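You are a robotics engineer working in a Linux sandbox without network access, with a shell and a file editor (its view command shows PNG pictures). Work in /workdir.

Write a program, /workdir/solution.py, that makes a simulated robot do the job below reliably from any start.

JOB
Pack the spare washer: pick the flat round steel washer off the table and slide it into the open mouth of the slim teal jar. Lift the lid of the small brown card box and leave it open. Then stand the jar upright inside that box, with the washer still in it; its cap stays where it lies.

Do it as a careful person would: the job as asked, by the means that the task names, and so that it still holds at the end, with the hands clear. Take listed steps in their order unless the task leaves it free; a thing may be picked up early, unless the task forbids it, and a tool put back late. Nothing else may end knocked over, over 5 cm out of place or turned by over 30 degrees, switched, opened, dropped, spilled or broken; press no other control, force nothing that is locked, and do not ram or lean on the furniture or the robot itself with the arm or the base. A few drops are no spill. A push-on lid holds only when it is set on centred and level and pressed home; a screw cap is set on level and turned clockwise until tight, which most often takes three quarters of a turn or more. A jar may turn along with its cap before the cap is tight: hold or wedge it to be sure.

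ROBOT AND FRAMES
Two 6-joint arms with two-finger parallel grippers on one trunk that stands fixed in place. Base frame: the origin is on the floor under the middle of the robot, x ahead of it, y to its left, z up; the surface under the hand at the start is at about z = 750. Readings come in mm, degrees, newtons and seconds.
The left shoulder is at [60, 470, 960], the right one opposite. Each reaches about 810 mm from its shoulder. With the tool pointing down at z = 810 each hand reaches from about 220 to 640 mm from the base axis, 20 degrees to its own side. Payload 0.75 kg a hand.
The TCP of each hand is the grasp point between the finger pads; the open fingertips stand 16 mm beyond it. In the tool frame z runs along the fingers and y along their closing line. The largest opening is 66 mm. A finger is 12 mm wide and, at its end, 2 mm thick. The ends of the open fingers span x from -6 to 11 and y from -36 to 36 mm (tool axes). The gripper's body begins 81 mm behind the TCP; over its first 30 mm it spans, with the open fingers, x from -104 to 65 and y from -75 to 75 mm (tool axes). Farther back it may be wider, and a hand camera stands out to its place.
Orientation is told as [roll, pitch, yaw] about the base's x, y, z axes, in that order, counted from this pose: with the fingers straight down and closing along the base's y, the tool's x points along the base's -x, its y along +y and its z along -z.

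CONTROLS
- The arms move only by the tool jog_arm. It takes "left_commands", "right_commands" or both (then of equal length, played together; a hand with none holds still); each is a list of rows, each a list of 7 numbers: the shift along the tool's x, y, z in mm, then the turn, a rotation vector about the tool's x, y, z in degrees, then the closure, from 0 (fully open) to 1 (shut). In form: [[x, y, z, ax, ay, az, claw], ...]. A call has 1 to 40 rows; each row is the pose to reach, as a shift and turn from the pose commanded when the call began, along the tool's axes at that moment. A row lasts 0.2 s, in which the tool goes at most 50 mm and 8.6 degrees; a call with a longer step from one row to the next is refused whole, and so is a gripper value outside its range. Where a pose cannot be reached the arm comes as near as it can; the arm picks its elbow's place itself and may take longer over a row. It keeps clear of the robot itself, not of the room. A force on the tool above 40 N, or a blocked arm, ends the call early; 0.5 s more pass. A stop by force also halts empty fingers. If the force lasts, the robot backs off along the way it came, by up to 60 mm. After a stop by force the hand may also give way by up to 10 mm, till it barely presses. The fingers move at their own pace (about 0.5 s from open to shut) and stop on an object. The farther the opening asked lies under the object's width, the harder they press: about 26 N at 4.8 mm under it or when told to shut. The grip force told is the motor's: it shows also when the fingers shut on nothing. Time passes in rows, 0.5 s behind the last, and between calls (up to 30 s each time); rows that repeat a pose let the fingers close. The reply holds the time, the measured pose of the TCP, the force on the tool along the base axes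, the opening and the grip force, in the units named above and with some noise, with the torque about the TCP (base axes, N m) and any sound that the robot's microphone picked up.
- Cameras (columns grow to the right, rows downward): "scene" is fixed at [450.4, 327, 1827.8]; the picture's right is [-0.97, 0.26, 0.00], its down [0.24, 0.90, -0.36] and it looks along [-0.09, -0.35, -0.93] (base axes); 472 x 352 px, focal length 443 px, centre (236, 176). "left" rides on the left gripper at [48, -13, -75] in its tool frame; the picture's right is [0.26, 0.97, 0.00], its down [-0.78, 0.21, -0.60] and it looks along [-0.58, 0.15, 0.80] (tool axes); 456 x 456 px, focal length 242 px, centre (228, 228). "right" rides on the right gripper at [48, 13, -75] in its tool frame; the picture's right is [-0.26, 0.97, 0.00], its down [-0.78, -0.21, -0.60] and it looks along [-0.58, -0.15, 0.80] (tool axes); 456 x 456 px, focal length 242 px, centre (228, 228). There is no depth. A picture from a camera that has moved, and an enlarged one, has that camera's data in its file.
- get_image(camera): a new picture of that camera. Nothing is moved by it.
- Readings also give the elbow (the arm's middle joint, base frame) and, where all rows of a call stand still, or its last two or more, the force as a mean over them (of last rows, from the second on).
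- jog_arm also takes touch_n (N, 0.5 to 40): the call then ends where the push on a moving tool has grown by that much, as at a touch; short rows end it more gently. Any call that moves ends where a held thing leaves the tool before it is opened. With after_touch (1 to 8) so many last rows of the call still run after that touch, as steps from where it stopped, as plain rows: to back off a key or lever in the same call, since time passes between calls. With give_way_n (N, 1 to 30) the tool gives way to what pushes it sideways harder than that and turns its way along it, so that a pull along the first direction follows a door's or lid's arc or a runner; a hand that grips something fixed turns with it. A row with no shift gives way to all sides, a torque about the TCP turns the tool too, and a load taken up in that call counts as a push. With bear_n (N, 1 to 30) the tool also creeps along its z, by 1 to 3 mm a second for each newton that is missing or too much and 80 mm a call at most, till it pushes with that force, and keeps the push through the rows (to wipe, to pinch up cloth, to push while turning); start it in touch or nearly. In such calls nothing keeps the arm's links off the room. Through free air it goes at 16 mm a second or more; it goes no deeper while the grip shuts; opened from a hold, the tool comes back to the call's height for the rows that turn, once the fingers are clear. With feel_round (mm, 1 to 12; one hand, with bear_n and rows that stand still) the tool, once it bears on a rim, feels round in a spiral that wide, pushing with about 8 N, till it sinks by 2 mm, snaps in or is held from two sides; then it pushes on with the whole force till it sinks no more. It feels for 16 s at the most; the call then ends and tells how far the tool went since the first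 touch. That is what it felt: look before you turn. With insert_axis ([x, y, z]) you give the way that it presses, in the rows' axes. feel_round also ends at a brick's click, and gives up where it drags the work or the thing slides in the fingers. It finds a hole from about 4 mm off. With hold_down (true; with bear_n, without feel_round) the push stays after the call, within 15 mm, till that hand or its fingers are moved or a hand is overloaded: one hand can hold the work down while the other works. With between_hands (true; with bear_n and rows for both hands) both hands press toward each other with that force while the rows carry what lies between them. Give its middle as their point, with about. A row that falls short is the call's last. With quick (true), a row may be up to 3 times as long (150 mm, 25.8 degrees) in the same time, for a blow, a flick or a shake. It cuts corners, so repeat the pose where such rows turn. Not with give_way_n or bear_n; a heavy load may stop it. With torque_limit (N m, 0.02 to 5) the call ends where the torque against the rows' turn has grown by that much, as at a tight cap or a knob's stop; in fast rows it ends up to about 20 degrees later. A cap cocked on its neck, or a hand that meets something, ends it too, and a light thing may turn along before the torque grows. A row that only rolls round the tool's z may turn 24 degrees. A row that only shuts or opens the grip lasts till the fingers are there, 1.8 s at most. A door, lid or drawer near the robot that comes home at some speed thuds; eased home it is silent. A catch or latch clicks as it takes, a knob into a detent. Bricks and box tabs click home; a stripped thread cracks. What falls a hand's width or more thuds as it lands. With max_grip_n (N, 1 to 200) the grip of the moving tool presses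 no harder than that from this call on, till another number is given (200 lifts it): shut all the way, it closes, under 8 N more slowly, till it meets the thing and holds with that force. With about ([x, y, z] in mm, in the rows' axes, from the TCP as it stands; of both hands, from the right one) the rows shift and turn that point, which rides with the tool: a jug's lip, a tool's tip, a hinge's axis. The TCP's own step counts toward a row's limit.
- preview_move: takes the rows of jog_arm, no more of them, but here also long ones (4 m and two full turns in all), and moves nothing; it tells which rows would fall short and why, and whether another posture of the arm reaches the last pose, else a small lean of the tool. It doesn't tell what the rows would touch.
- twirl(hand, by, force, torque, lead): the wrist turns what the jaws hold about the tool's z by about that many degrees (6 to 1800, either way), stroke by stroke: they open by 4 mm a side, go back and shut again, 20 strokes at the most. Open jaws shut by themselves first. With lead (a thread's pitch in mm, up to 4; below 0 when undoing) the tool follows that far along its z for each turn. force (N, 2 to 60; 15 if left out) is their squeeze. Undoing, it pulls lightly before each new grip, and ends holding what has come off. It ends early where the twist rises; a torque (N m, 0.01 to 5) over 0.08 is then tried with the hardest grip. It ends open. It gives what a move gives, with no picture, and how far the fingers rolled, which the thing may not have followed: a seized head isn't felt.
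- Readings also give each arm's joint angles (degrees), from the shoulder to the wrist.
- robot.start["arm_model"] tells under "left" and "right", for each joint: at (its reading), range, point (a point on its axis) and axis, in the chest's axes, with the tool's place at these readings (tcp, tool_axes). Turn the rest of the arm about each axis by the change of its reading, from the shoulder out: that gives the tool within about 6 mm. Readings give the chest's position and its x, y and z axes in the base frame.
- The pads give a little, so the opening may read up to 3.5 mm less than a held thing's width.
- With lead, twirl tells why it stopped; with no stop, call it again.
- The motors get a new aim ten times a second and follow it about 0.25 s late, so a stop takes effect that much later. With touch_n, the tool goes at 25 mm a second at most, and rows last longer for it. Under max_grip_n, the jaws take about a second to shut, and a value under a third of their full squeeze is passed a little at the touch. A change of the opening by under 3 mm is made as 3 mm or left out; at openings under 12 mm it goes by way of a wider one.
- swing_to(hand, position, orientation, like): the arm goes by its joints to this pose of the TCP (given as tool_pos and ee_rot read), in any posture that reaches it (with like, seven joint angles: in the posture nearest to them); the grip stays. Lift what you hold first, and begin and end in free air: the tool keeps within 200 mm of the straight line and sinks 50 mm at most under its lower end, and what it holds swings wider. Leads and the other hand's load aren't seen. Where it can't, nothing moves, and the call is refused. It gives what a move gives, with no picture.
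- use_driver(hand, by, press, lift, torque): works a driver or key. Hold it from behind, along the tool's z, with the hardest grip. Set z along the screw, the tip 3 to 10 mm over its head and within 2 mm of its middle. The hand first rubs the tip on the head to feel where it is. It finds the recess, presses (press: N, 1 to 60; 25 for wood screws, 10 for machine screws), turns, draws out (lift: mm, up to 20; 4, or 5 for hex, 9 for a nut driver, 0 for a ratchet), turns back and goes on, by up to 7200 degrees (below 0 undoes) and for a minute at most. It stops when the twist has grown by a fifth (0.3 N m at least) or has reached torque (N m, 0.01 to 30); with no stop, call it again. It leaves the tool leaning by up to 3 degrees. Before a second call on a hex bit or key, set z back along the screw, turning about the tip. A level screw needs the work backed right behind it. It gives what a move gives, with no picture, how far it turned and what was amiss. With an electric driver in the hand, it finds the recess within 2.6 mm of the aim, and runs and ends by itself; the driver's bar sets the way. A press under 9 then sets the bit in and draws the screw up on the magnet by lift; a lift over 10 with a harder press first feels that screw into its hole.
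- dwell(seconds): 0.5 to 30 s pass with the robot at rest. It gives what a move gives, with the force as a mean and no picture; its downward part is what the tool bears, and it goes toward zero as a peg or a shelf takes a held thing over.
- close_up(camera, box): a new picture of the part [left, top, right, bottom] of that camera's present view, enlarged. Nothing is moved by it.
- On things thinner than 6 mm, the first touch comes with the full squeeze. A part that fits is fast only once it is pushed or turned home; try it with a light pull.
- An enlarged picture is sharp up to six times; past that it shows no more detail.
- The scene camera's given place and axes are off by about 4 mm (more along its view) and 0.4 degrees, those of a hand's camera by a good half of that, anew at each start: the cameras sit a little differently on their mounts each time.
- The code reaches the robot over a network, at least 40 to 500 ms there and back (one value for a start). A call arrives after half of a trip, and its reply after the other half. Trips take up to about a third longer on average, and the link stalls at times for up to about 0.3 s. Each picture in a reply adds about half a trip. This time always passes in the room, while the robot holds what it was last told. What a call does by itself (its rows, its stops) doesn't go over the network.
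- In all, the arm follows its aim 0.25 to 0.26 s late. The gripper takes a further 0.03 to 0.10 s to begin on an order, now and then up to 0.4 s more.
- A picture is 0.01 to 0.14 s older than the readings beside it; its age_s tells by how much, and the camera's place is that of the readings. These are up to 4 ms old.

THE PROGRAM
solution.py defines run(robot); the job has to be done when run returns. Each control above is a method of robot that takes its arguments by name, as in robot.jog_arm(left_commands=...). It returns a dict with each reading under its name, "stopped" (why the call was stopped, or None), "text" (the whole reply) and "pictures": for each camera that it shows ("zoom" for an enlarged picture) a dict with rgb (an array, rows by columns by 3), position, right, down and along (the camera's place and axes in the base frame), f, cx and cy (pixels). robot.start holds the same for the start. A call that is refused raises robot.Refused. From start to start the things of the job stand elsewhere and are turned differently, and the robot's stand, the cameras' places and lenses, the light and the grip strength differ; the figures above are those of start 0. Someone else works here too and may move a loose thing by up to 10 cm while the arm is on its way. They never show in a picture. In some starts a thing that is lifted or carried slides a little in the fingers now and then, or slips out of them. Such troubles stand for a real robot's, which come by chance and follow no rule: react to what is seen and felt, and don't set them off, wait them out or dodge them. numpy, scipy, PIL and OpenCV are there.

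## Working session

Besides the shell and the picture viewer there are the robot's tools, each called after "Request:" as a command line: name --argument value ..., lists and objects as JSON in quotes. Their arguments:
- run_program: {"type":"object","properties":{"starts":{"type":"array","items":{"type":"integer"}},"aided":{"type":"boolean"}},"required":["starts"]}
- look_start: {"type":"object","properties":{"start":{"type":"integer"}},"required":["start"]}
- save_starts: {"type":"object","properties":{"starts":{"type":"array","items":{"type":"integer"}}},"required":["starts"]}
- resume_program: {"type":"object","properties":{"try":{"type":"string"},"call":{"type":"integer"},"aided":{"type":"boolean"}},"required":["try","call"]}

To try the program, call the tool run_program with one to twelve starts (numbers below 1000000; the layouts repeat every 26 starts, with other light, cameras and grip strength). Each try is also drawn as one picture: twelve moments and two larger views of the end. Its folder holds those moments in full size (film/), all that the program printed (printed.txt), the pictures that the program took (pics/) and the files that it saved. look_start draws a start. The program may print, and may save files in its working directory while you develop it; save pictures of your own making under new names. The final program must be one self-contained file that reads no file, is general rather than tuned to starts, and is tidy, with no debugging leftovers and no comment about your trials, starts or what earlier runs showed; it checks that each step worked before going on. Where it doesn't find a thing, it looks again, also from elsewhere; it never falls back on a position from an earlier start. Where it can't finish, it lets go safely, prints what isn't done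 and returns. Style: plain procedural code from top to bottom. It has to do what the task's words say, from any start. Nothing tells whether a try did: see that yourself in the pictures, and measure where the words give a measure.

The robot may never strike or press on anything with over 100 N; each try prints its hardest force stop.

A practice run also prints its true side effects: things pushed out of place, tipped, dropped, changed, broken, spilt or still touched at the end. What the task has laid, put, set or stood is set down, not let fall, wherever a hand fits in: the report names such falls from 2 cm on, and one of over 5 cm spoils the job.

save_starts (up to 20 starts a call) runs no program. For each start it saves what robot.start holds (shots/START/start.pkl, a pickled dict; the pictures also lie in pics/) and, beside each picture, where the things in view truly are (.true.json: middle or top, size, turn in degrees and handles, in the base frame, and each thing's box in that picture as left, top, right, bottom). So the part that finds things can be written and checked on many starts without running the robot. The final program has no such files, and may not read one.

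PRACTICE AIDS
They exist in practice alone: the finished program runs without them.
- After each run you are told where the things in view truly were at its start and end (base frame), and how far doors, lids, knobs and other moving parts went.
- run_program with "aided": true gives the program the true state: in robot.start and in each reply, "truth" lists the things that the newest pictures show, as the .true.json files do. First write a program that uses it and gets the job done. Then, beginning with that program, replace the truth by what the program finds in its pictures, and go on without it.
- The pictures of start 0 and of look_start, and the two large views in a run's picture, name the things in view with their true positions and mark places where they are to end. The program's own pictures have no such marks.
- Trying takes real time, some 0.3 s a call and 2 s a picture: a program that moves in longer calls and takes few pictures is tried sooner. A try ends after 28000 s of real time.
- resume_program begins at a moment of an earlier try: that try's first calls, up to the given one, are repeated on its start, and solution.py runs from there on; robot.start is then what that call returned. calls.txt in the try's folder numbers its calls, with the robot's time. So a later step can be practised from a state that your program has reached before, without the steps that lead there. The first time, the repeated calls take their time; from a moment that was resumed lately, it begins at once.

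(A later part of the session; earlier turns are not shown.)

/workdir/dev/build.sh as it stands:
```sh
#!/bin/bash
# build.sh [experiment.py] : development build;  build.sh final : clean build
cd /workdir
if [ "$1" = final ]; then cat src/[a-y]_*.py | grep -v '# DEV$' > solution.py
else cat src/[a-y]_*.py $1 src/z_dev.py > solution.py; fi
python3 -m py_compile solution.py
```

```bash
cd /workdir && cat src/f_lid.py src/g_jar.py
```

```text
# ---------------------------------------------------------------- the lid

LID_AJAR, LID_ENOUGH, LID_GOAL = 15.0, 110.0, 124.0


def view_box(state, hands):
    """Takes a camera to where it sees a long wall of the box from aslant; returns its hand."""
    box = state["box"]
    middle, front = box[0] + BOX_H * UP, heading(box[1][:, 0])
    eyes = [(abs(abs(aside) - 25) / 3 + abs(distance - 300) / 20, eye_at(middle, front + wall + aside, 40, distance))
            for wall in (0, 180) for aside in range(-60, 61, 12) for distance in (240, 300, 380)]
    clear = [(cost, eye) for cost, eye in eyes
             if gap_to_jar(np.column_stack([np.linspace(eye, middle, 12), np.linspace(10, 60, 12)]), state["jar"]) > 0]
    shown = np.vstack([corners_of("box", (*box[:2], angle)) for angle in (0, LID_ENOUGH)])
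    return go_to_look(state, hands, clear, middle, shown=shown)


def turned_round(box):
    """The shut box the other way round under the same lid."""
    return placed(box, [LID_LENGTH - 2 * BOX_X, 0, 0]), rot_z(180) @ box[1], 0.0


def shows_label(view, box):
    """Whether the long wall of the shut box that faces a view bears the white label, as its front does."""
    facing = np.sign(seen_from(box, view["eye"])[0])
    wall = [[[facing * BOX_X, y, z] for y in range(-20, 21, 4)] for z in range(10, 27, 4)]
    lid = [[[x, y, BOX_H] for y in range(-40, 41, 10)] for x in range(-20, 21, 10)]
    wall, lid = (np.median(sample(view["maps"], project(view, placed(box, part))) @ WARM) for part in (wall, lid))
    print("label", wall, lid)  # DEV
    return wall < lid - 0.2


def inspect_box(state, hands):
    """Measures the lid's angle in a hand's view, and settles which way the box faces if it is shut."""
    hand = view_box(state, hands)
    box, tcp = state["box"], hand_pose(state, hand)[0]
    view = take_view(state, hand, np.vstack([corners_of("box", (*box[:2], angle)) for angle in (0, 70, LID_OPEN)]), 45)

    def fit(guess):
        return guess, *align(view, box_outline, guess, tcp, [20, 20, 20, 3, 3, 5, 10 * (guess[2] > 0)], 45, 9, tries=2)

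    def evidence(fitted):
        """The outline's points on edges less those off them, and a little for agreeing with the view from above."""
        _, pose, on_edges = fitted
        count = in_sight(view, outline_in_view(view, box_outline, pose)[1]).sum()
        return count * (2 * (on_edges - hollow_doubt(view, pose)) - 1) + 20 * (abs(pose[2] - box[2]) < 25)

    guesses = [(*box[:2], angle) for angle in range(0, int(LID_OPEN), 15)] + [turned_round(box)]
    box, seen, share = max(map(fit, guesses), key=evidence)
    note(view, "box", box, seen, share, "inspect")  # DEV
    if seen[2] < 5:
        seen = *seen[:2], 0.0
        if shows_label(view, seen) != (seen_from(seen, view["eye"])[0] > 0):
            box, seen, share = fit(turned_round(box))
            note(view, "box", box, seen, share, "turned")  # DEV
    if share < 0.78 - 0.02 * state["attempt"]:
        raise Trouble("the box is not where it was seen")
    state["box"] = box
    correct_hand(state, hand, "box", seen)


def hook_rotation(azimuth, lean, tilt, side):
    """The hand leaning back toward an azimuth and tilted aside, with the finger on this side as the lower one."""
    y, _, z = (rot_z(azimuth) @ rot_y(lean) @ rot_x(tilt) * [side, 1, -1]).T
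    return np.stack([np.cross(y, z), y, z], 1)


def hook_path(box, hand, azimuth, lean, more_lean, tilt, side):
    """Poses in which one open finger hooks under the lid's overhang and swings the lid up.

    The point of the finger that meets the lid follows the lid's arc, so the box is not dragged.
    The azimuth counts from the box's front; from aside the finger takes the lid's corner and only sets it ajar.
    The poses are: two to look from, the entry, those along the arc, and one clear of the lid.
    """
    rotation, across = hook_rotation(azimuth, lean, tilt, side), np.sign(azimuth) * (BOX_Y - 12)
    face = np.array([[TIP_X + x + widening * back, side * (FULL_OPENING / 2 + 0.085 * back), TIP_Z - back]
                     for back in np.arange(40.0 if azimuth else 14.0) for x, widening in ((-5.1, -0.34), (5.2, 0.2))])
    tip = face[np.argmin(face @ rotation[2])]
    face = (face - tip) @ rotation.T + [0, across, 0]
    face = face[abs(face[:, 1]) < BOX_Y + 1]
    inset = BOX_X + 1.5 - face[:, 0].min()
    under = face[face[:, 0] + inset < LID_LENGTH - BOX_X]
    contact = under[np.argmax(under[:, 2])]
    to_tip, radius = [0, across, 0] - contact, BOX_X + inset + contact[0] if azimuth else LID_LENGTH
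    tip_meets_lid = 85 - lean
    arc = [(lid_point(radius, contact[1], 0, angle) + rot_y(-max(0, angle - tip_meets_lid)) @ to_tip,
            hook_rotation(azimuth, lean + more_lean * (angle / LID_OPEN) ** 2, tilt, side))
           for angle in np.linspace(max(box[2] - 10, -4.0), *((34.0, 5) if azimuth else (LID_GOAL, 14)))]
    inward, back = unit(seen_from(box, shoulder_of(hand)) * [1, 1, 0]), unit(rotation[:, 2] * [0, -1, -1])
    before = [(arc[0][0] + [12, 0, 0] + offset, arc[0][1])
              for offset in (115 * back + 20 * rotation[:, 0] + 30 * inward, 35 * back, 0)]
    after = [(arc[-1][0] + offset, arc[-1][1]) for offset in ([20, 0, 0], [20, 0, 0] - 35 * arc[-1][1][:, 2])]
    return [(placed(box, point - rotation @ tip), box[1] @ rotation) for point, rotation in before + arc + after]


def plan_hook(state):
    """The hand and the way to hook the lid that come most from its front and keep clear; others after failures."""
    box, ways = state["box"], []
    least_lean = 24 if box[2] < LID_AJAR else max(0, 36 - int(box[2]))
    for lean, more_lean, side in product(range(least_lean, 61, 6), (0, 24), (-1, 1)):
        ways += [(abs(tilt) / 2 + 1.5 * abs(lean - 42) + more_lean / 2, 0, lean, more_lean, tilt, side)
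                 for tilt in range(-50, 51, 10)]
        if box[2] < LID_AJAR and lean >= 30 and not more_lean:
            ways += [(100 + abs(azimuth) / 2 + abs(lean - 54), azimuth, lean, 0, 0, side)
                     for azimuth in (-105, -90, -75, -60, 60, 75, 90, 105)]
    hands = [hand for hand in SIDE if np.linalg.norm(box[0] - shoulder_of(hand)) < 880]
    options = [(cost + 30 * (hand == "right") + 8 * state["attempt"] * np.sin(k * state["attempt"]), hand, *way)
               for hand in hands for k, (cost, *way) in enumerate(ways)]

    def postures(hand, *way):
        return postures_for(state, hand, hook_path(box, hand, *way))

    def room_to_move(*option):
        path = postures(*option)
        room = room_in(path)
        return min(room, (200 - abs(path[2][5])) / 70) if room > 0 and abs(np.diff(path, axis=0)).max() < 60 else -1

    def room_to_things(hand, *way):
        return min(clearance(dict(state, box=None), hand, joints) for joints in postures(hand, *way)) / 15

    plan = cheapest(options, room_to_move, room_to_things)
    if plan is None:
        raise Trouble("no hand can reach under the lid")
    return plan


def swing_lid_up(state):
    hand, *way = plan_hook(state)
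    travel(state, hand, joints_to_reach(state, hand, hook_path(state["box"], hand, *way)[0]))
    fix_on(state, hand, "box", first=True)
    settle(state, hand, hook_path(state["box"], hand, *way)[1], 3.0)
    fix_on(state, hand, "box")
    settle_on(state, hand, "box", hook_path(state["box"], hand, *way)[2], 2.0, 40)
    path = hook_path(state["box"], hand, *way)
    settle(state, hand, path[3], 1.8, 20)
    glide(state, hand, path[4:], 35)
    state["box"] = *state["box"][:2], 34.0 if way[0] else LID_GOAL
    return hand


def open_lid(state):
    """Swings the lid up, in several goes if need be.  After failed attempts a lid just past upright will do."""
    hands = ["left", "right"]
    find_jar_and_cap(state)
    for swings_left in (2, 1, 0):
        find(state, "box")
        inspect_box(state, hands)
        print("lid", state["box"][2], true_box())  # DEV
        if state["box"][2] >= LID_ENOUGH - 2 * state["attempt"]:
            return
        if swings_left:
            hand = swing_lid_up(state)
            hands = [hand, other(hand)]
            back_off(state)
    raise Trouble("the lid stands at only %.0f degrees" % state["box"][2])


# ---------------------------------------------------------------- the jar
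# While the jar is held, state["held"] has the hand, the grip (the jar's pose in the tool frame), the doubt
# about that (a covariance) and the way of its foot from where it stood to above the box.  The other hand watches.

CARRY_HEIGHT, OVER_RIM, DEEP_ENOUGH = 25.0, BOX_H + 20, BOX_H - 15
JAR_ENDS = [[0, 0, 0], [0, 0, JAR_H]]


def jar_in_hand(state):
    pose, grip = hand_pose(state, state["held"]["hand"]), state["held"]["grip"]
    return placed(pose, grip[0]), pose[1] @ grip[1]


def foot_in_box(state):
    return seen_from(state["box"], jar_in_hand(state)[0])


def grip_for(pitch):
    """The jar's pose in the tool frame when the fingers lie on both sides of its neck."""
    rotation = hand_down(0, pitch).T
    return np.array([2.5, 0, 8]) - (JAR_H - 5) * rotation[:, 2], rotation


def holding_pose(hand, grip, foot, twist=0.0):
    """The tool's pose that holds the jar upright over a point, pointing away from the shoulder but for a twist."""
    axis = grip[1][:, 2]
    ahead = unit(np.cross([0, 1, 0], axis))
    rotation = rot_z(heading(foot - shoulder_of(hand)) + twist) @ np.array([ahead, np.cross(axis, ahead), axis])
    return foot - rotation @ grip[0], rotation


def retreat_from(pose):
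    """Poses that take the open fingers off the jar's neck."""
    return [(pose[0] - back * pose[1][:, 2] + up * UP, pose[1]) for back, up in ((20, 20), (75, 30))]


def gaps_round_jar(state, feet):
    """The level gap from a jar on each of these feet to the box with its open lid and to the cap."""
    local = seen_from(state["box"], feet)[:, :2]
    gaps = [np.linalg.norm(np.maximum(abs(local - [middle, 0]) - [half, BOX_Y], 0), axis=1)
            for middle, half in ((0, BOX_X), (-BOX_X - 32, 24))]
    gaps += [np.linalg.norm(feet[:, :2] - cap, axis=1) - CAP_R for cap in state["caps"]]
    return np.min(gaps, 0) - JAR_R


def ways_to_box(state):
    """Ways for the jar's foot with their costs: low to beside the box, clear of the lid, then up and over it."""
    box, start = state["box"], state["jar"][0]
    options = []
    for azimuth in range(-90, 91, 15):
        beside = eye_at(box[0], heading(box[1][:, 0]) + azimuth, 0, 125) + 15 * box[1][:, 0]
        for detour in [(start + beside) / 2] + [eye_at(box[0], angle, 0, 175) for angle in range(0, 360, 30)]:
            low = np.vstack([np.linspace(start, detour, 7), np.linspace(detour, beside, 7)[1:]])
            gaps = gaps_round_jar(state, low)
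            if gaps.min() > min(25, gaps[0] - 1):
                length = np.linalg.norm(np.diff(low, axis=0), axis=1).sum()
                high = [beside + OVER_RIM * UP, placed(box, [6, 0, OVER_RIM])]
                options.append((length / 4 + abs(azimuth) / 16, np.vstack([low + CARRY_HEIGHT * UP, high])))
    return options


def plan_carry(state):
    """The hand, the grip and the way with which the jar can be both taken and stood in the box."""
    ends = [state["jar"][0], state["box"][0] + 15 * UP, state["box"][0] + (OVER_RIM + 10) * UP]

    def room_along(hand, pitch, feet):
        return room_in(postures_for(state, hand, [holding_pose(hand, grip_for(pitch), foot) for foot in feet]))

    ways = ways_to_box(state)
    options = [(2 * abs(pitch - 34) + cost, hand, pitch, way) for hand in SIDE for pitch in range(10, 76, 5)
               if room_along(hand, pitch, ends) > 0.3 for cost, way in ways]
    plan = cheapest(options, lambda hand, pitch, way: room_along(hand, pitch, [*ends, *way[::2], way[-2]]))
    if plan is None:
        raise Trouble("no hand can take the jar to the box")
    return {"hand": plan[0], "grip": grip_for(plan[1]), "way": plan[2], "doubt": np.diag([60.0, 60.0, 0.0]) ** 2}


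def pick_up_jar(state):
    held = plan_carry(state)
    hand = held["hand"]

    def back(distance, higher=0.0):
        position, rotation = holding_pose(hand, held["grip"], state["jar"][0])
        return position - distance * rotation[:, 2] + higher * UP, rotation

    park(state, other(hand))
    travel(state, hand, joints_to_reach(state, hand, back(100, 10)))
    fix_on(state, hand, "jar", first=True)
    settle_on(state, hand, "jar", back(45, 5), 2.5)
    settle_on(state, hand, "jar", back(0), 1.8, 30)
    if np.linalg.norm((state["jar"][0] - held["way"][0])[:2]) > 15:
        raise Trouble("the jar has been moved")
    shut_on(state, hand, 2 * NECK_R, "jar")
    pose = hand_pose(state, hand)
    state["held"] = dict(held, grip=(seen_from(pose, state["jar"][0]) * [1, 0, 1], pose[1].T))


def carry(state, feet, speed):
    """Carries the upright jar over these points."""
    hand, grip = state["held"]["hand"], state["held"]["grip"]
    stopped = glide(state, hand, [holding_pose(hand, grip, foot) for foot in feet], speed)
    state["jar"] = jar_in_hand(state)
    if not holds(state, hand):
        raise Slip("the jar slipped out of the fingers")
    if stopped:
        raise Trouble("the jar has met something")


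def watching_postures(state, hand):
    """Two postures in which a free hand sees the box: from aside, and as much along its long walls as can be."""
    box, middle = state["box"], state["box"][0] + 90 * UP
    shown = np.vstack([corners_of("box", box), corners_of("jar", (middle - 30 * UP, box[1]))[::3]])

    def best(cost_of):
        eyes = []
        for azimuth, elevation, distance in product(range(-170, 171, 10), (18, 33), (280, 350, 430, 520, 620)):
            eye = eye_at(middle, heading(box[1][:, 0]) + azimuth, elevation, distance)
            hidden = gap_to_jar(np.column_stack([np.linspace(eye, middle, 20), np.full(20, 10)]), state["jar"]) < 0
            if np.linalg.norm(eye - shoulder_of(hand)) < 750:
                eyes.append((cost_of(azimuth, hidden) + distance / 20 - elevation / 5, eye))
        joints = posture_to_look(state, hand, eyes, middle, sights=(2.0, 0.6), shown=shown)
        if joints is None:
            raise Trouble("no camera can get a view of the box")
        return joints

    along = best(lambda azimuth, hidden: 0.7 * abs(abs(azimuth) - 85))
    facing = heading(seen_from(box, placed(pose_at_joints(state, hand, along), state[hand]["camera"]["eye"])))
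    aside = best(lambda azimuth, hidden: 15 * hidden - 90 * min(abs(np.sin(np.radians(azimuth - facing))), 0.75))
    return aside, along


def walls_facing(box, eye):
    """The corners of those walls and of the lid that show an eye their outer side."""
    x, y, z = seen_from(box, eye)
    walls = [block(*np.sign([x, x]) * BOX_X, -BOX_Y, BOX_Y, 0, BOX_H)] * int(abs(x) > BOX_X)
    walls += [block(-BOX_X, BOX_X, *np.sign([y, y]) * BOX_Y, 0, BOX_H)] * int(abs(y) > BOX_Y)
    if heading([x + BOX_X, z - BOX_H]) % 360 > box[2]:
        walls.append(box_parts(box[2])[1])
    return [placed(box, wall) for wall in walls]


def sight_jar(state, hand, first=False):
    """One view of box and jar from a hand; returns the eye, the jar's foot and its top in the box's frame."""
    box, jar, tcp = state["box"], state["jar"], hand_pose(state, hand)[0]
    doubt = 22 + 0.1 * np.linalg.norm(box[0] - tcp) if first else 10.0
    view = take_view(state, hand, np.vstack([corners_of("box", box), corners_of("jar", jar)]), doubt)
    tilt = 3.0 if first else 1.0
    box_view = dict(view, hidden=view["hidden"] | (cv2.dilate(view["maps"][..., 2], np.ones((7, 7))) > 0.25))
    seen_box, share = align(box_view, box_outline, box, tcp, [doubt / 2] * 3 + [tilt, tilt, 2 * tilt, 2], doubt, 8)
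    note(box_view, "box", box, seen_box, share, "watch")  # DEV
    if share < LEAST_SHARE["box"]:
        raise Trouble("the box is not where it was seen")
    for wall in walls_facing(seen_box, view["eye"]):
        hide(view, wall)
    guess, carrier = carried_over(jar, box, seen_box), carried_over(hand_pose(state, other(hand)), box, seen_box)
    for finger in finger_corners(opening_of(state, other(hand))):
        if (placed(carrier, finger.mean(0)) - guess[0]) @ ((view["eye"] - guess[0]) * [1, 1, 0]) > 0:
            hide(view, placed(carrier, finger))
    seen_jar, share = align(view, jar_outline, guess, placed(guess, [0, 0, JAR_H]),
                            [doubt / 2] * 3 + [1.5 * tilt, 1.5 * tilt, 0], doubt, 8)
    note(view, "jar", guess, seen_jar, share, "watch")  # DEV
    if share < LEAST_SHARE["jar"]:
        raise Trouble("the jar is not where it should be")
    correct_hand(state, hand, "box", seen_box)
    return seen_from(seen_box, [view["eye"], *placed(seen_jar, JAR_ENDS)])


def correct_grip(state, sight):
    """Corrects the jar's pose in the fingers by a sight, which counts far more across its line than along it.

    Over the box its height is corrected too, beyond what a sight may be off by: then the jar has slid.
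    """
    held, ends = state["held"], seen_from(state["box"], placed(jar_in_hand(state), JAR_ENDS))
    line = unit((sight[1] - sight[0]) * [1, 1, 0])
    doubt = held["doubt"] + np.diag([1.0, 1.0, 0.0])
    gain = doubt @ np.linalg.inv(doubt + 400 * np.outer(line, line) + 0.4 * np.eye(3))
    slid = np.clip(sight[1][2] - ends[0][2], -15, 15) * (np.hypot(*ends[0][:2]) < BOX_Y)
    foot, top = placed(state["box"], ends + (sight[1:] - ends) @ gain.T + (slid - np.clip(slid, -2, 2)) * UP)
    pose = hand_pose(state, held["hand"])
    state["jar"] = foot, turn(np.degrees(np.cross(UP, unit(top - foot))))
    held["grip"], held["doubt"] = (seen_from(pose, foot), pose[1].T @ state["jar"][1]), doubt - gain @ doubt
    print("   foot", foot_in_box(state), "seen", sight[1], "tilt", (state["box"][1].T @ state["jar"][1][:, 2])[:2] * 57.3, "eye", sight[0], true_foot())  # DEV


def carry_beside_box(state):
    """Carries the jar to beside the box; returns the postures from which the other hand is to watch it."""
    hand, grip, way = (state["held"][key] for key in ("hand", "grip", "way"))
    carry(state, way[:-2], 60)
    feet = *way[-2:], state["box"][0] + 15 * UP
    poses = [holding_pose(hand, grip, foot) for foot in feet]
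    state[hand]["reserved"] = [arm_balls(hand, pose, joints=joints_to_reach(state, hand, pose))
                               for pose in poses + retreat_from(poses[-1])]
    state[hand]["reserved"] += [[[*(foot + z * UP), JAR_R] for foot in feet for z in range(20, int(JAR_H), 30)]]
    return watching_postures(state, other(hand))


def lower_till_borne(state):
    """Lowers the jar in small steps till two in a row fall short, or three while it is still high."""
    place, short = jar_in_hand(state)[0][:2], 0
    for _ in range(20):
        height = jar_in_hand(state)[0][2]
        carry(state, [np.append(place, height - 4)], 15)
        print("   down", height - jar_in_hand(state)[0][2], foot_in_box(state), true_foot())  # DEV
        short = short + 1 if jar_in_hand(state)[0][2] > height - 2.4 else 0
        if short >= 2 + (height > TABLE + DEEP_ENOUGH - 5):
            return


def enter_box(state, aside, along):
    """Lowers the jar between the box's long walls, which leave it a millimetre on each side, till it is borne.

    Where it catches on the rim, it is lifted and tried again, in the end a little off the middle.
    """
    hand, watcher = state["held"]["hand"], other(state["held"]["hand"])

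    def look_from(posture):
        travel(state, watcher, posture, 150)
        correct_grip(state, sight_jar(state, watcher, first=True))

    def go_to(x, z):
        carry(state, [placed(state["box"], [x, np.clip(foot_in_box(state)[1], -4, 4), z])], 20)
        correct_grip(state, sight_jar(state, watcher))

    look_from(aside)
    carry(state, state["held"]["way"][-2:], 50)
    for x in (0, 0, 1.5, -1.5, 3, -3):
        go_to(3, BOX_H + 16)
        look_from(along)
        for z in (BOX_H + 10, BOX_H + 5):
            go_to(x, z)
        for _ in range(4):
            miss = x - foot_in_box(state)[0]
            if abs(miss) < 0.8:
                break
            nudge(state, hand, state["held"]["grip"][0], 0.8 * miss * state["box"][1][:, 0])
            print("   nudge", miss, x - foot_in_box(state)[0])  # DEV
        go_to(x, BOX_H - 9)
        if foot_in_box(state)[2] < BOX_H - 4:
            lower_till_borne(state)
            if sight_jar(state, watcher)[1][2] < DEEP_ENOUGH:
                return
        print("! caught", foot_in_box(state), true_foot())  # DEV
        go_to(foot_in_box(state)[0], OVER_RIM)
        look_from(aside)
    raise Trouble("the jar does not go into the box")


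def bed_jar_in(state):
    """Twists the jar to and fro under a light push, so that loose parts in the box settle flat under it."""
    hand, grip = state["held"]["hand"], state["held"]["grip"]
    poses = [holding_pose(hand, grip, jar_in_hand(state)[0] - 6 * UP, twist) for twist in (0, 9, -9, 9, -9, 9, -9, 0)]
    if room_in(postures_for(state, hand, poses)) > 0.3:
        touch_down(state, hand, poses, 80)
    state["jar"] = jar_in_hand(state)
    print("   bedded", foot_in_box(state), state["readings"][hand + "_contact_force"], true_foot())  # DEV


def let_jar_go(state):
    hand, state["held"] = state["held"]["hand"], None
    set_fingers(state, hand, FULL_OPENING)
    glide(state, hand, retreat_from(hand_pose(state, hand)), 40)


def set_jar_down(state):
    """Stands the jar where it is if it is deep in the box, else back where it came from."""
    way, foot, within = state["held"]["way"], jar_in_hand(state)[0], foot_in_box(state)
    if abs(within[0]) > BOX_X or abs(within[1]) > BOX_Y or within[2] > DEEP_ENOUGH:
        nearest = np.argmin(np.linalg.norm(way - foot, axis=1))
        carry(state, [np.append(foot[:2], way[nearest][2]), *way[nearest::-1]], 50)
    lower_till_borne(state)
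    let_jar_go(state)


def check_jar_in_box(state, hand, first):
    _, foot, top = sight_jar(state, hand, first)
    print("end", foot, top, state["box"][2], true_foot())  # DEV
    if abs(foot[0]) > 15 or abs(foot[1]) > BOX_Y - 15 or foot[2] > DEEP_ENOUGH or unit(top - foot)[2] < 0.985:
        raise Trouble("the jar does not stand in the box")


def stand_jar_in_box(state):
    find_jar_and_cap(state)
    if np.linalg.norm(state["jar"][0] - state["box"][0]) < BOX_Y - 10:
        watcher = min(SIDE, key=lambda hand: np.linalg.norm(state["box"][0] - shoulder_of(hand)))
        travel(state, watcher, watching_postures(state, watcher)[state["attempt"] % 2])
        check_jar_in_box(state, watcher, first=True)
        return
    find(state, "box")
    if state["box"][2] < 90:
        open_lid(state)
    pick_up_jar(state)
    watcher = other(state["held"]["hand"])
    enter_box(state, *carry_beside_box(state))
    bed_jar_in(state)
    let_jar_go(state)
    check_jar_in_box(state, watcher, first=False)
```

```bash
cd /workdir && cat src/b_vision.py src/z_dev.py
```

```text
# ---------------------------------------------------------------- pictures

LIGHT, WARM, TEAL = np.eye(3)
COLOURS_TO_MAPS = np.array([[1 / 3, 1, -1], [1 / 3, 0, 1], [1 / 3, -1, 0]], np.float32)


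def make_view(picture, eye=None, axes=None):
    """A picture as three maps (lightness, red over blue, green over red) with its camera.

    Where bright light has clipped the red, that is guessed from green and blue.
    """
    red, green, blue = np.moveaxis(picture["rgb"].astype(np.float32) + 8, -1, 0)
    red = np.where(red > 258, np.maximum(red, green ** 2 / blue), red)
    colours = cv2.GaussianBlur(np.dstack([red, green, blue]), (0, 0), 0.8)
    return {
        "colours": colours,
        "maps": np.log(colours) @ COLOURS_TO_MAPS,
        "eye": np.array(picture["position"], float) if eye is None else eye,
        "axes": np.array([picture[k] for k in ("right", "down", "along")], float) if axes is None else axes,
        "f": picture["f"],
        "centre": np.array([picture["cx"], picture["cy"]], float),
        "hidden": np.zeros(colours.shape[:2], np.uint8),
    }


def project(view, points):
    local = (np.asarray(points, float) - view["eye"]) @ view["axes"].T
    return view["centre"] + view["f"] * local[..., :2] / np.maximum(local[..., 2:], 1.0)


def sample(image, pixels):
    """An image's values at an array of pixels that has two leading axes."""
    grid = np.clip(pixels - 0.5, -10, 5000).astype(np.float32)
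    return cv2.remap(image, grid, None, cv2.INTER_LINEAR, borderMode=cv2.BORDER_REPLICATE)


def in_sight(view, pixels):
    height, width = view["hidden"].shape
    inside = ((pixels > 2) & (pixels < [width - 2, height - 2])).all(-1)
    index = np.clip(pixels, 0, [width - 1, height - 1]).astype(int)
    return inside & (view["hidden"][index[..., 1], index[..., 0]] == 0)


def hide(view, points, margin=3):
    """Marks the part of a view that a convex body with these corners covers."""
    hull = cv2.convexHull(np.clip(project(view, points), -20000, 20000).astype(np.int32))
    cv2.fillConvexPoly(view["hidden"], hull, 1)
    cv2.polylines(view["hidden"], [hull], True, 1, 2 * margin)


# ---------------------------------------------------------------- outlines
# An outline function takes the eye, in the thing's frame, and gives a list of edges:
# (points, tangents, contrast).  Seen from the eye the thing lies to the left of the
# tangents, and its colour exceeds that on the other side by the mix of maps in contrast.

def straight_edge(a, b, contrast, spacing=3.0):
    count = max(2, int(np.linalg.norm(b - a) / spacing))
    return a + np.outer(np.linspace(0.08, 0.92, count), b - a), np.tile(unit(b - a), (count, 1)), contrast


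def convex_outline(parts, eye, contrast):
    """The outline of a union of convex bodies."""
    view = {"eye": eye, "axes": frame_along(np.mean(np.concatenate(parts), 0) - eye).T, "f": 1000.0, "centre": 0.0}
    flat = [project(view, part).astype(np.float32) for part in parts]
    orders = [cv2.convexHull(points, clockwise=True, returnPoints=False).ravel() for points in flat]
    edges = []
    for i, (part, order) in enumerate(zip(parts, orders)):
        for a, b in zip(part[order], part[np.roll(order, -1)]):
            if np.linalg.norm(b - a) < 6:
                continue
            points, tangents, _ = straight_edge(a, b, contrast)
            free = np.array([all(cv2.pointPolygonTest(flat[k][orders[k]], tuple(pixel), True) < (-1 if k < i else 1)
                                 for k in range(len(parts)) if k != i) for pixel in project(view, points)])
            edges.append((points[free], tangents[free], contrast))
    return edges


def box_outline(eye, lid_angle):
    """The box's outline without the open hinge, and without the foot of its front where the label blurs into that."""
    edges = []
    for points, tangents, contrast in convex_outline(box_parts(lid_angle), eye, 5.0 * WARM):
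        x, y, z = points.T
        blurred = (x > BOX_X - 1) & (z < 1) & (abs(y) < 40) & (eye[0] < 0.7 * eye[2])
        hinge = (np.hypot(x + BOX_X, z - BOX_H) < 2) & (lid_angle > 60)
        edges.append((points[~blurred & ~hinge], tangents[~blurred & ~hinge], contrast))
    return edges


def washer_outline(eye):
    facing = heading(eye)
    near, far = facing + np.arange(-85, 86, 7.0), facing + np.arange(95, 266, 7.0)
    edges = [circle(WASHER_R, WASHER_H, far), circle(WASHER_R, WASHER_H, near)]
    for angles in (near, far):
        points, tangents = circle(WASHER_HOLE_R, WASHER_H, angles[::2])
        edges.append((points, -tangents))
    return [(points, tangents, -5.0 * WARM) for points, tangents in edges]


def jar_radius(z):
    ribs = np.clip((SHOULDER_H - z) / RIB_PITCH, 0, 6)
    smooth = np.interp(z, [0, 8, SHOULDER_H, NECK_H], [FOOT_R, JAR_R, JAR_R, NECK_R])
    return smooth - RIB_DEPTH * np.sin(np.pi * ribs) ** 2


def jar_silhouette(eye):
    """The points where lines of sight graze the jar without passing through it, and their tangents."""
    distance, heights = max(np.hypot(eye[0], eye[1]), 1.0), np.arange(0.5, JAR_H, 0.5)
    radii = jar_radius(heights)
    slopes = np.gradient(radii, heights)
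    cosines = (radii + slopes * (eye[2] - heights)) / distance
    grazed, found = abs(cosines) < 1, []
    for side in (-1, 1):
        angles = heading(eye) + side * np.degrees(np.arccos(cosines[grazed]))
        points, along = circle(radii[grazed], heights[grazed], angles)
        normals = np.column_stack([along[:, 1], -along[:, 0], -slopes[grazed]])
        found.append((points, unit(np.cross(normals, points - eye))))
    for z in (0.0, 8.0, SHOULDER_H, JAR_H):
        points, along = circle(jar_radius(z), z, np.arange(0, 360, 6.0))
        if abs(eye[2] - z) > 0.1 * distance:
            found.append((points, np.sign(eye[2] - z) * along))
    points, tangents = (np.concatenate(part) for part in zip(*found))
    rays = points[:, None] + unit(points - eye)[:, None] * 7 * np.sinh(np.linspace(-4, 4, 60))[:, None]
    within = np.hypot(rays[..., 0], rays[..., 1]) < jar_radius(rays[..., 2]) - 0.12
    clear = np.flatnonzero(~(within & (abs(rays[..., 2] - JAR_H / 2) < JAR_H / 2)).any(1))
    apparent = unit(points[clear] - eye) * np.linalg.norm(eye - JAR_H / 2 * UP)
    spaced = clear[np.unique(np.round(apparent / 4), axis=0, return_index=True)[1]]
    return points[spaced], tangents[spaced]


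def jar_outline(eye):
    """The jar's silhouette, its mouth and its black floor.  Seen from high above its sides mirror the table."""
    steepness = (eye[2] - JAR_H) / max(np.hypot(eye[0], eye[1]), 1.0)
    edges = [(*jar_silhouette(eye), 3.0 * TEAL)] if steepness < 3 or eye[2] < 2 * JAR_H else []
    if steepness > 0.1:
        points, tangents = circle(FLOOR_R, FLOOR_H, np.arange(0, 360, 7.5))
        at_mouth = points + (eye - points) * (JAR_H - FLOOR_H) / (eye[2] - FLOOR_H)
        seen = np.hypot(at_mouth[:, 0], at_mouth[:, 1]) < MOUTH_R - 3
        edges.append((points[seen], tangents[seen], -2.0 * LIGHT))
        clear = 180 if steepness > 2.5 else 100
        edges.append((*circle(MOUTH_R, JAR_H, heading(eye) + np.arange(-clear, clear, 6.0)), -2.0 * LIGHT))
    return edges


def finger_outline(_eye):
    edges = []
    for corners in (FINGER_OUTLINE[::-1], FINGER_OUTLINE * [1, -1, 1]):
        edges += [straight_edge(a, b, -1.5 * LIGHT, min(2.0, np.linalg.norm(b - a) / 10))
                  for a, b in zip(corners, corners[1:])]
    return edges


# ---------------------------------------------------------------- fitting outlines to pictures

def outline_in_view(view, outline, pose):
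    """An outline's points in the base frame, their pixels, outward normals and contrasts."""
    edges = outline(seen_from(pose, view["eye"]), *pose[2:])
    points = placed(pose, np.concatenate([edge[0] for edge in edges]))
    tangents = np.concatenate([edge[1] for edge in edges]) @ pose[1].T
    contrast = np.concatenate([np.tile(edge[2], (len(edge[0]), 1)) for edge in edges])
    pixels = project(view, points)
    run = unit(project(view, points + 0.1 * tangents) - pixels + 1e-9)
    return points, pixels, np.stack([-run[:, 1], run[:, 0]], 1), contrast


def peaks(score, grid, least, apart, most=4):
    """The places of the highest separate peaks of a score over a grid."""
    score, found = score.copy(), []
    while len(found) < most and score.max() > least:
        place = grid[np.unravel_index(np.argmax(score), score.shape)][:2]
        found.append(place)
        score[np.linalg.norm(grid[..., :2] - place, axis=-1) < apart] = -np.inf
    return found


def likely_shifts(view, pixels, normals, contrast, reach, band):
    """The shifts of an outline in the picture that best part the thing's colour from the rest."""
    maps = cv2.GaussianBlur(view["maps"], (0, 0), band / 2)
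    steps = np.arange(-reach, reach + 1e-6, max(band / 2, reach / 20))
    shifts = np.stack(np.meshgrid(steps, steps), -1).reshape(-1, 1, 2)
    inner, outer = pixels - band * normals + shifts, pixels + band * normals + shifts
    step = ((sample(maps, inner) - sample(maps, outer)) * contrast).sum(-1)
    score = (np.clip(step, -0.5, 1.0) * in_sight(view, inner) * in_sight(view, outer)).mean(1)
    return peaks(score - 0.03 * (np.linalg.norm(shifts[:, 0], axis=1) / reach) ** 2, shifts[:, 0], -1, 3 * band)


def nearest_edges(view, pixels, normals, contrast, reach):
    """How far along each normal the best edge lies, and whether it is a clear one."""
    half = int(max(2, reach / 2))
    offsets = np.arange(-2 * int(reach) - half, 2 * int(reach) + half + 1) / 2
    colours = sample(view["colours"], pixels[:, None] + normals[:, None] * offsets[:, None])
    profile = ((colours / colours.mean(1, keepdims=True)) @ COLOURS_TO_MAPS * contrast[:, None]).sum(-1)
    total = np.cumsum(profile, 1) - profile / 2
    step = (2 * total[:, half:-half] - total[:, :-2 * half] - total[:, 2 * half:]) / half
    offsets = offsets[half:-half]
    rows = np.arange(len(pixels))
    best = np.clip(np.argmax(step * (1 - 0.3 * (offsets / reach) ** 2), 1), 1, len(offsets) - 2)
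    before, peak, after = step[rows, best - 1], step[rows, best], step[rows, best + 1]
    found = offsets[best] + np.clip(0.25 * (before - after) / np.minimum(before - 2 * peak + after, -1e-9), -0.5, 0.5)
    return found, (peak > 0.1) & in_sight(view, pixels + normals * found[:, None])


def lid_swing(box, points):
    """How far these points of a box move when its lid opens by a degree."""
    from_hinge = seen_from(box, points) - [-BOX_X, 0, BOX_H]
    return np.radians(np.cross([0, -1, 0], from_hinge) * (from_hinge[:, 2:] > 0.01)) @ box[1].T


def pixels_per_mm(view, points):
    return view["f"] / np.percentile(np.linalg.norm(points - view["eye"], axis=1), 35)


def fit_edges(view, outline, pose, pivot, spread, shift, reach):
    """Moves a thing so that its outline shifts in the picture, and on till that lies on the edges there."""
    spread = np.maximum(np.append(spread, 0.0)[:7], 1e-3)
    change, fitted = np.zeros(7), pose
    for stage, part in enumerate((1.0, 1.0, 0.6, 0.36, 0.22, 0.14, 0.14)):
        points, pixels, normals, contrast = outline_in_view(view, outline, fitted)
        window, visible = max(2.5, part * reach * pixels_per_mm(view, points)), in_sight(view, pixels)
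        if stage == 0:
            misses, clear = normals @ shift, np.ones(len(points), bool)
        else:
            misses, clear = nearest_edges(view, pixels, normals, contrast, window)
            clear &= visible
        slope = ((project(view, points + 0.01 * np.eye(3)[:, None]) - pixels) * normals).sum(-1).T * 100
        lines = np.column_stack([slope, np.radians(np.cross(points - pivot - change[:3], slope)),
                                 (lid_swing(fitted, points) * slope).sum(1)])
        step = np.zeros(7)
        for softness in (1.0, 0.5, 0.3, 0.2, 0.2):
            weights = clear / ((softness * window) ** 2 + (misses - lines @ step) ** 2) / 8
            step = np.linalg.solve((lines.T * weights) @ lines + np.diag(spread ** -2),
                                   (lines.T * weights) @ misses - change / spread ** 2)
        change += step
        rotation = turn(change[3:6])
        fitted = (pivot + change[:3] + rotation @ (pose[0] - pivot), rotation @ pose[1],
                  *[round(lid_angle + change[6], 1) for lid_angle in pose[2:]])
    misses = misses - lines @ step
    glare = np.clip(np.median(misses), 0, 1) if outline is washer_outline else 0  # bright steel looks a little fatter
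    return fitted, (clear & (abs(misses - glare) < 0.55 * window)).sum() / max(visible.sum(), 0.4 * len(visible))


def align(view, outline, pose, pivot, spread, search, reach, tries=4):
    """Finds the pose near a given one in which a thing's outline lies on the edges in a view.

    spread tells how far the pose may be off (3 shifts, 3 turns about the pivot, the lid), search
    how far in mm the thing is looked for, and reach how far single edges may lie from there.
    Returns the pose and the share of the outline in sight that lies on an edge.
    """
    points, *edges = outline_in_view(view, outline, pose)
    scale, best = pixels_per_mm(view, points), (pose, -1.0)
    for shift in likely_shifts(view, *edges, search * scale, max(1.5, reach * scale / 2))[:tries]:
        if best[1] < 0.85:
            fitted = fit_edges(view, outline, pose, pivot, spread, shift, reach)
            best = fitted if fitted[1] > best[1] + 0.08 else best
    return best


def hollow_doubt(view, box):
    """How much a dark hollow in the place of the lid speaks against a box being shut."""
    top = [[[x, y, BOX_H] for y in range(-48, 49, 4)] for x in range(-28, 29, 4)]
    around = [circle(2 * BOX_Y, 0.0, np.arange(0, 360, 5.0))[0]]
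    top, around = (sample(view["maps"], project(view, placed(box, part))) @ LIGHT for part in (top, around))
    return np.clip(np.percentile(around, 70) - np.percentile(top, 10) - 0.65, 0, 0.3) * (box[2] < 10)


# ---------------------------------------------------------------- finding things anywhere in a view

def work_grid(z, step):
    x, y = np.meshgrid(np.arange(*WORK_AREA[0], step), np.arange(*WORK_AREA[1], step), indexing="ij")
    return np.stack([x, y, np.full_like(x, z)], -1)


def ring_samples(view, maps, grid, radius, count, z=0.0):
    """The maps on a ring round each place of the grid, and whether these points are in sight."""
    pixels = [project(view, grid + point) for point in circle(radius, z, np.arange(count) * 360 / count)[0]]
    return np.array([sample(maps, p) for p in pixels]), np.array([in_sight(view, p) for p in pixels])


def wood_colour(view):
    """The middle colour of the table's wood in a view."""
    pixels = project(view, work_grid(TABLE, 8.0))
    colours = sample(view["maps"], pixels)[in_sight(view, pixels)]
    if len(colours) < 10:
        return np.zeros(3)
    colours = colours[(colours[:, 0] >= np.percentile(colours[:, 0], 50))]
    return np.median(colours[colours[:, 2] <= np.percentile(colours[:, 2], 70)], 0)


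def washer_places(view):
    """Small rings that are greyer than the wood all round them."""
    grid, wood = work_grid(TABLE + WASHER_H, 2.0), wood_colour(view)
    metal, seen = ring_samples(view, view["maps"], grid, 9.0, 8)
    around, _ = ring_samples(view, view["maps"], grid, 18.0, 8)
    score = np.sort(around[..., 1] - metal[..., 1], 0)[1] - np.maximum(abs(metal[..., 2].mean(0)) - 0.2, 0)
    off_wood = abs(np.median(around, 0) - wood)
    on_wood = (off_wood[..., 0] < 1.0) & (off_wood[..., 1] < 0.2) & (off_wood[..., 2] < 0.2)
    return peaks(np.where(seen.all(0) & on_wood, score, -1), grid, 0.04, 30)


def washer_on_floor(view, jar):
    """Whether something narrow and light, flat or on edge, shows on the jar's black floor."""
    x, y = np.meshgrid(np.arange(-28.0, 28.5, 0.5), np.arange(-28.0, 28.5, 0.5))
    pixels = project(view, placed(jar, np.stack([x, y, np.full_like(x, FLOOR_H)], -1)))
    green, on_floor = np.log(sample(view["colours"], pixels)[..., 1]), np.hypot(x, y) < 28
    green = cv2.GaussianBlur(np.where(on_floor, green, np.median(green[on_floor])), (0, 0), 1.0)
    area = 0.25 * (cv2.morphologyEx(green, cv2.MORPH_TOPHAT, np.ones((31, 31)))[on_floor] > 0.5).sum()
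    print("washer on floor", area)  # DEV
    return 30 < area < 500


def teal_map(view):
    return np.clip((view["maps"][..., 2] - wood_colour(view)[2] - 0.2) / 0.15, 0, 1).astype(np.float32)


def cap_places(view):
    """Teal discs of the cap's size."""
    grid, teal = work_grid(TABLE + CAP_H, 4.0), teal_map(view)
    inner, seen = ring_samples(view, teal, grid, 22.0, 8)
    around, _ = ring_samples(view, teal, grid, 48.0, 12)
    return peaks(np.where(seen.all(0), inner.mean(0) - 2 * around.mean(0), -1), grid, 0.7, 60)


def jar_places(view):
    """Tall teal columns with a dark mouth."""
    grid, wood, teal = work_grid(TABLE, 4.0), wood_colour(view), teal_map(view)
    rings = [ring_samples(view, teal, grid, 20.0, 6, z) for z in (10.0, 70.0, 130.0, JAR_H)]
    filled = np.mean([values * seen + 0.4 * ~seen for values, seen in rings], (0, 1))
    wider = [ring_samples(view, teal, grid, 42.0, 12, z)[0] for z in (10.0, 100.0, JAR_H)]
    beside = np.sort(wider, 1)[:, :5].mean((0, 1))
    mouth, seen = ring_samples(view, view["maps"], grid, 14.0, 8, JAR_H)
    dark = np.clip(wood[0] - np.sort(mouth[..., 0], 0)[2] - 0.6, 0, 0.7)
    return peaks(np.where(seen.mean(0) > 0.5, filled - beside + 0.5 * dark, -1), grid, 0.85, 60)


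def box_places(view):
    """Patches of the lid's size that are browner than the wood round them."""
    grid = work_grid(TABLE + BOX_H, 4.0)
    maps = cv2.GaussianBlur(view["maps"], (0, 0), 1.5)
    inner, seen = ring_samples(view, maps, grid, 26.0, 8)
    around, _ = ring_samples(view, maps, grid, 95.0, 12)
    wood = wood_colour(view)
    score = np.sort(inner[..., 1], 0)[2] - np.maximum(np.median(around[..., 1], 0), wood[1] - 0.05)
    brown = (np.median(inner[..., 2], 0) < wood[2] + 0.05) & (np.median(inner[..., 0], 0) > wood[0] - 1.8)
    score = cv2.GaussianBlur(np.where(brown & (seen.mean(0) > 0.6), score, 0).astype(np.float32), (0, 0), 2.5)
    return peaks(score, grid, 0.08, 100)




import pickle, traceback
np.set_printoptions(precision=1, suppress=True, linewidth=200)
DEBUG, LOG = [], []
_print, _out = print, open('dev.txt', 'w')
def print(*a):
    _print(*a, file=_out, flush=True)
    if str(a[0]).startswith(('Trouble', 'Not done', 'The job', '!')): _print('c%d' % (len(LOG) - 1), *a)
class Recorder:
    def __init__(self, robot): self._r = robot; self.start = robot.start; self.Refused = robot.Refused; self.n = 0; LOG.append(('start', {}, robot.start))
    def complete(self):
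        if len(self.start.get('pictures') or {}) < 3 or 'left_tool_pos' not in self.start:
            self.start = dict(self._r.dwell(seconds=0.5))
            self.start['pictures'] = {c: self._r.get_image(camera=c)['pictures'][c] for c in ('scene', 'left', 'right')}
        return self
    def __getattr__(self, name):
        f = getattr(self._r, name)
        def call(**kw):
            r = f(**kw); self.n += 1
            LOG.append((name, kw, {k: v for k, v in r.items() if k != 'pictures'}))
            if r.get('stopped'): print('! stopped:', r['stopped'][:90])
            for l in r['text'].split('\n'):
                if l.startswith('heard'): print('  call', self.n, l)
            return r
        return call
_make_view = make_view
def make_view(picture, *a):
    v = _make_view(picture, *a); v['rgb'] = picture['rgb']; return v
def truth(name):
    for _, _, r in LOG[::-1]:
        for t in r.get('truth') or []:
            if t['name'] == name: return t
def true_foot():
    j, l = truth('teal ribbed jar'), truth('bolt box lid')
    if not (j and l): return ''
    ax = unit(np.array(l['axis'])); v = np.array([-ax[1], ax[0], 0])
    g = truth('spares box'); box = on_table(g['top'], heading(v))
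    t = truth('teal jar')
    return 'true centre %s foot %s z %s tilt %s lid %s' % (seen_from(box, j['centre']), t and seen_from(box, t['top']), j['foot_top_z'], j['tilt'], l['now'])
def note(view, thing, before, after, share, tag):
    print('%2d c%d' % (len(DEBUG), len(LOG) - 1), tag, thing, round(share, 2), after[0] - before[0], turn_vector(after[1] @ before[1].T), *np.round(after[2:], 1))
    DEBUG.append(({k: v.copy() if k == 'hidden' else v for k, v in view.items() if k not in ('maps', 'colours')}, thing, before, after, tag, len(LOG) - 1))
def dev_dump():
    for n, (view, thing, before, after, tag, _) in enumerate(DEBUG):
        im = view['rgb'].copy()
        for pose, col in ((before, (0, 0, 255)), (after, (255, 0, 0))):
            _, px, _, _ = outline_in_view(view, OUTLINES[thing], pose)
            for p, o in zip(px, in_sight(view, px)):
                if o: cv2.circle(im, (int(p[0]), int(p[1])), 1, col, -1)
        cv2.putText(im, '%d %s' % (n, tag), (4, im.shape[0] - 8), 0, .7, (255, 255, 0), 2)
        cv2.imwrite('fit_%02d.jpg' % n, im[..., ::-1])
    pickle.dump({'log': LOG, 'fits': DEBUG}, open('log.pkl', 'wb'))
_run = run
def run(robot):
    try: _run(Recorder(robot).complete())
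    finally: dev_dump()

def true_box():
    l = truth('bolt box lid')
    if not l: return ''
    ax = unit(np.array(l['axis'])); v = np.array([-ax[1], ax[0], 0])
    return (*on_table(np.array(l['pivot']) + 36 * v, heading(v)), l['now']), l['pivot'][2], (truth('bolt box') or {}).get('tilt')
```

```bash
cd /workdir && dev/build.sh && cp -r src src_bak6 && echo ok
```

```text
ok
```

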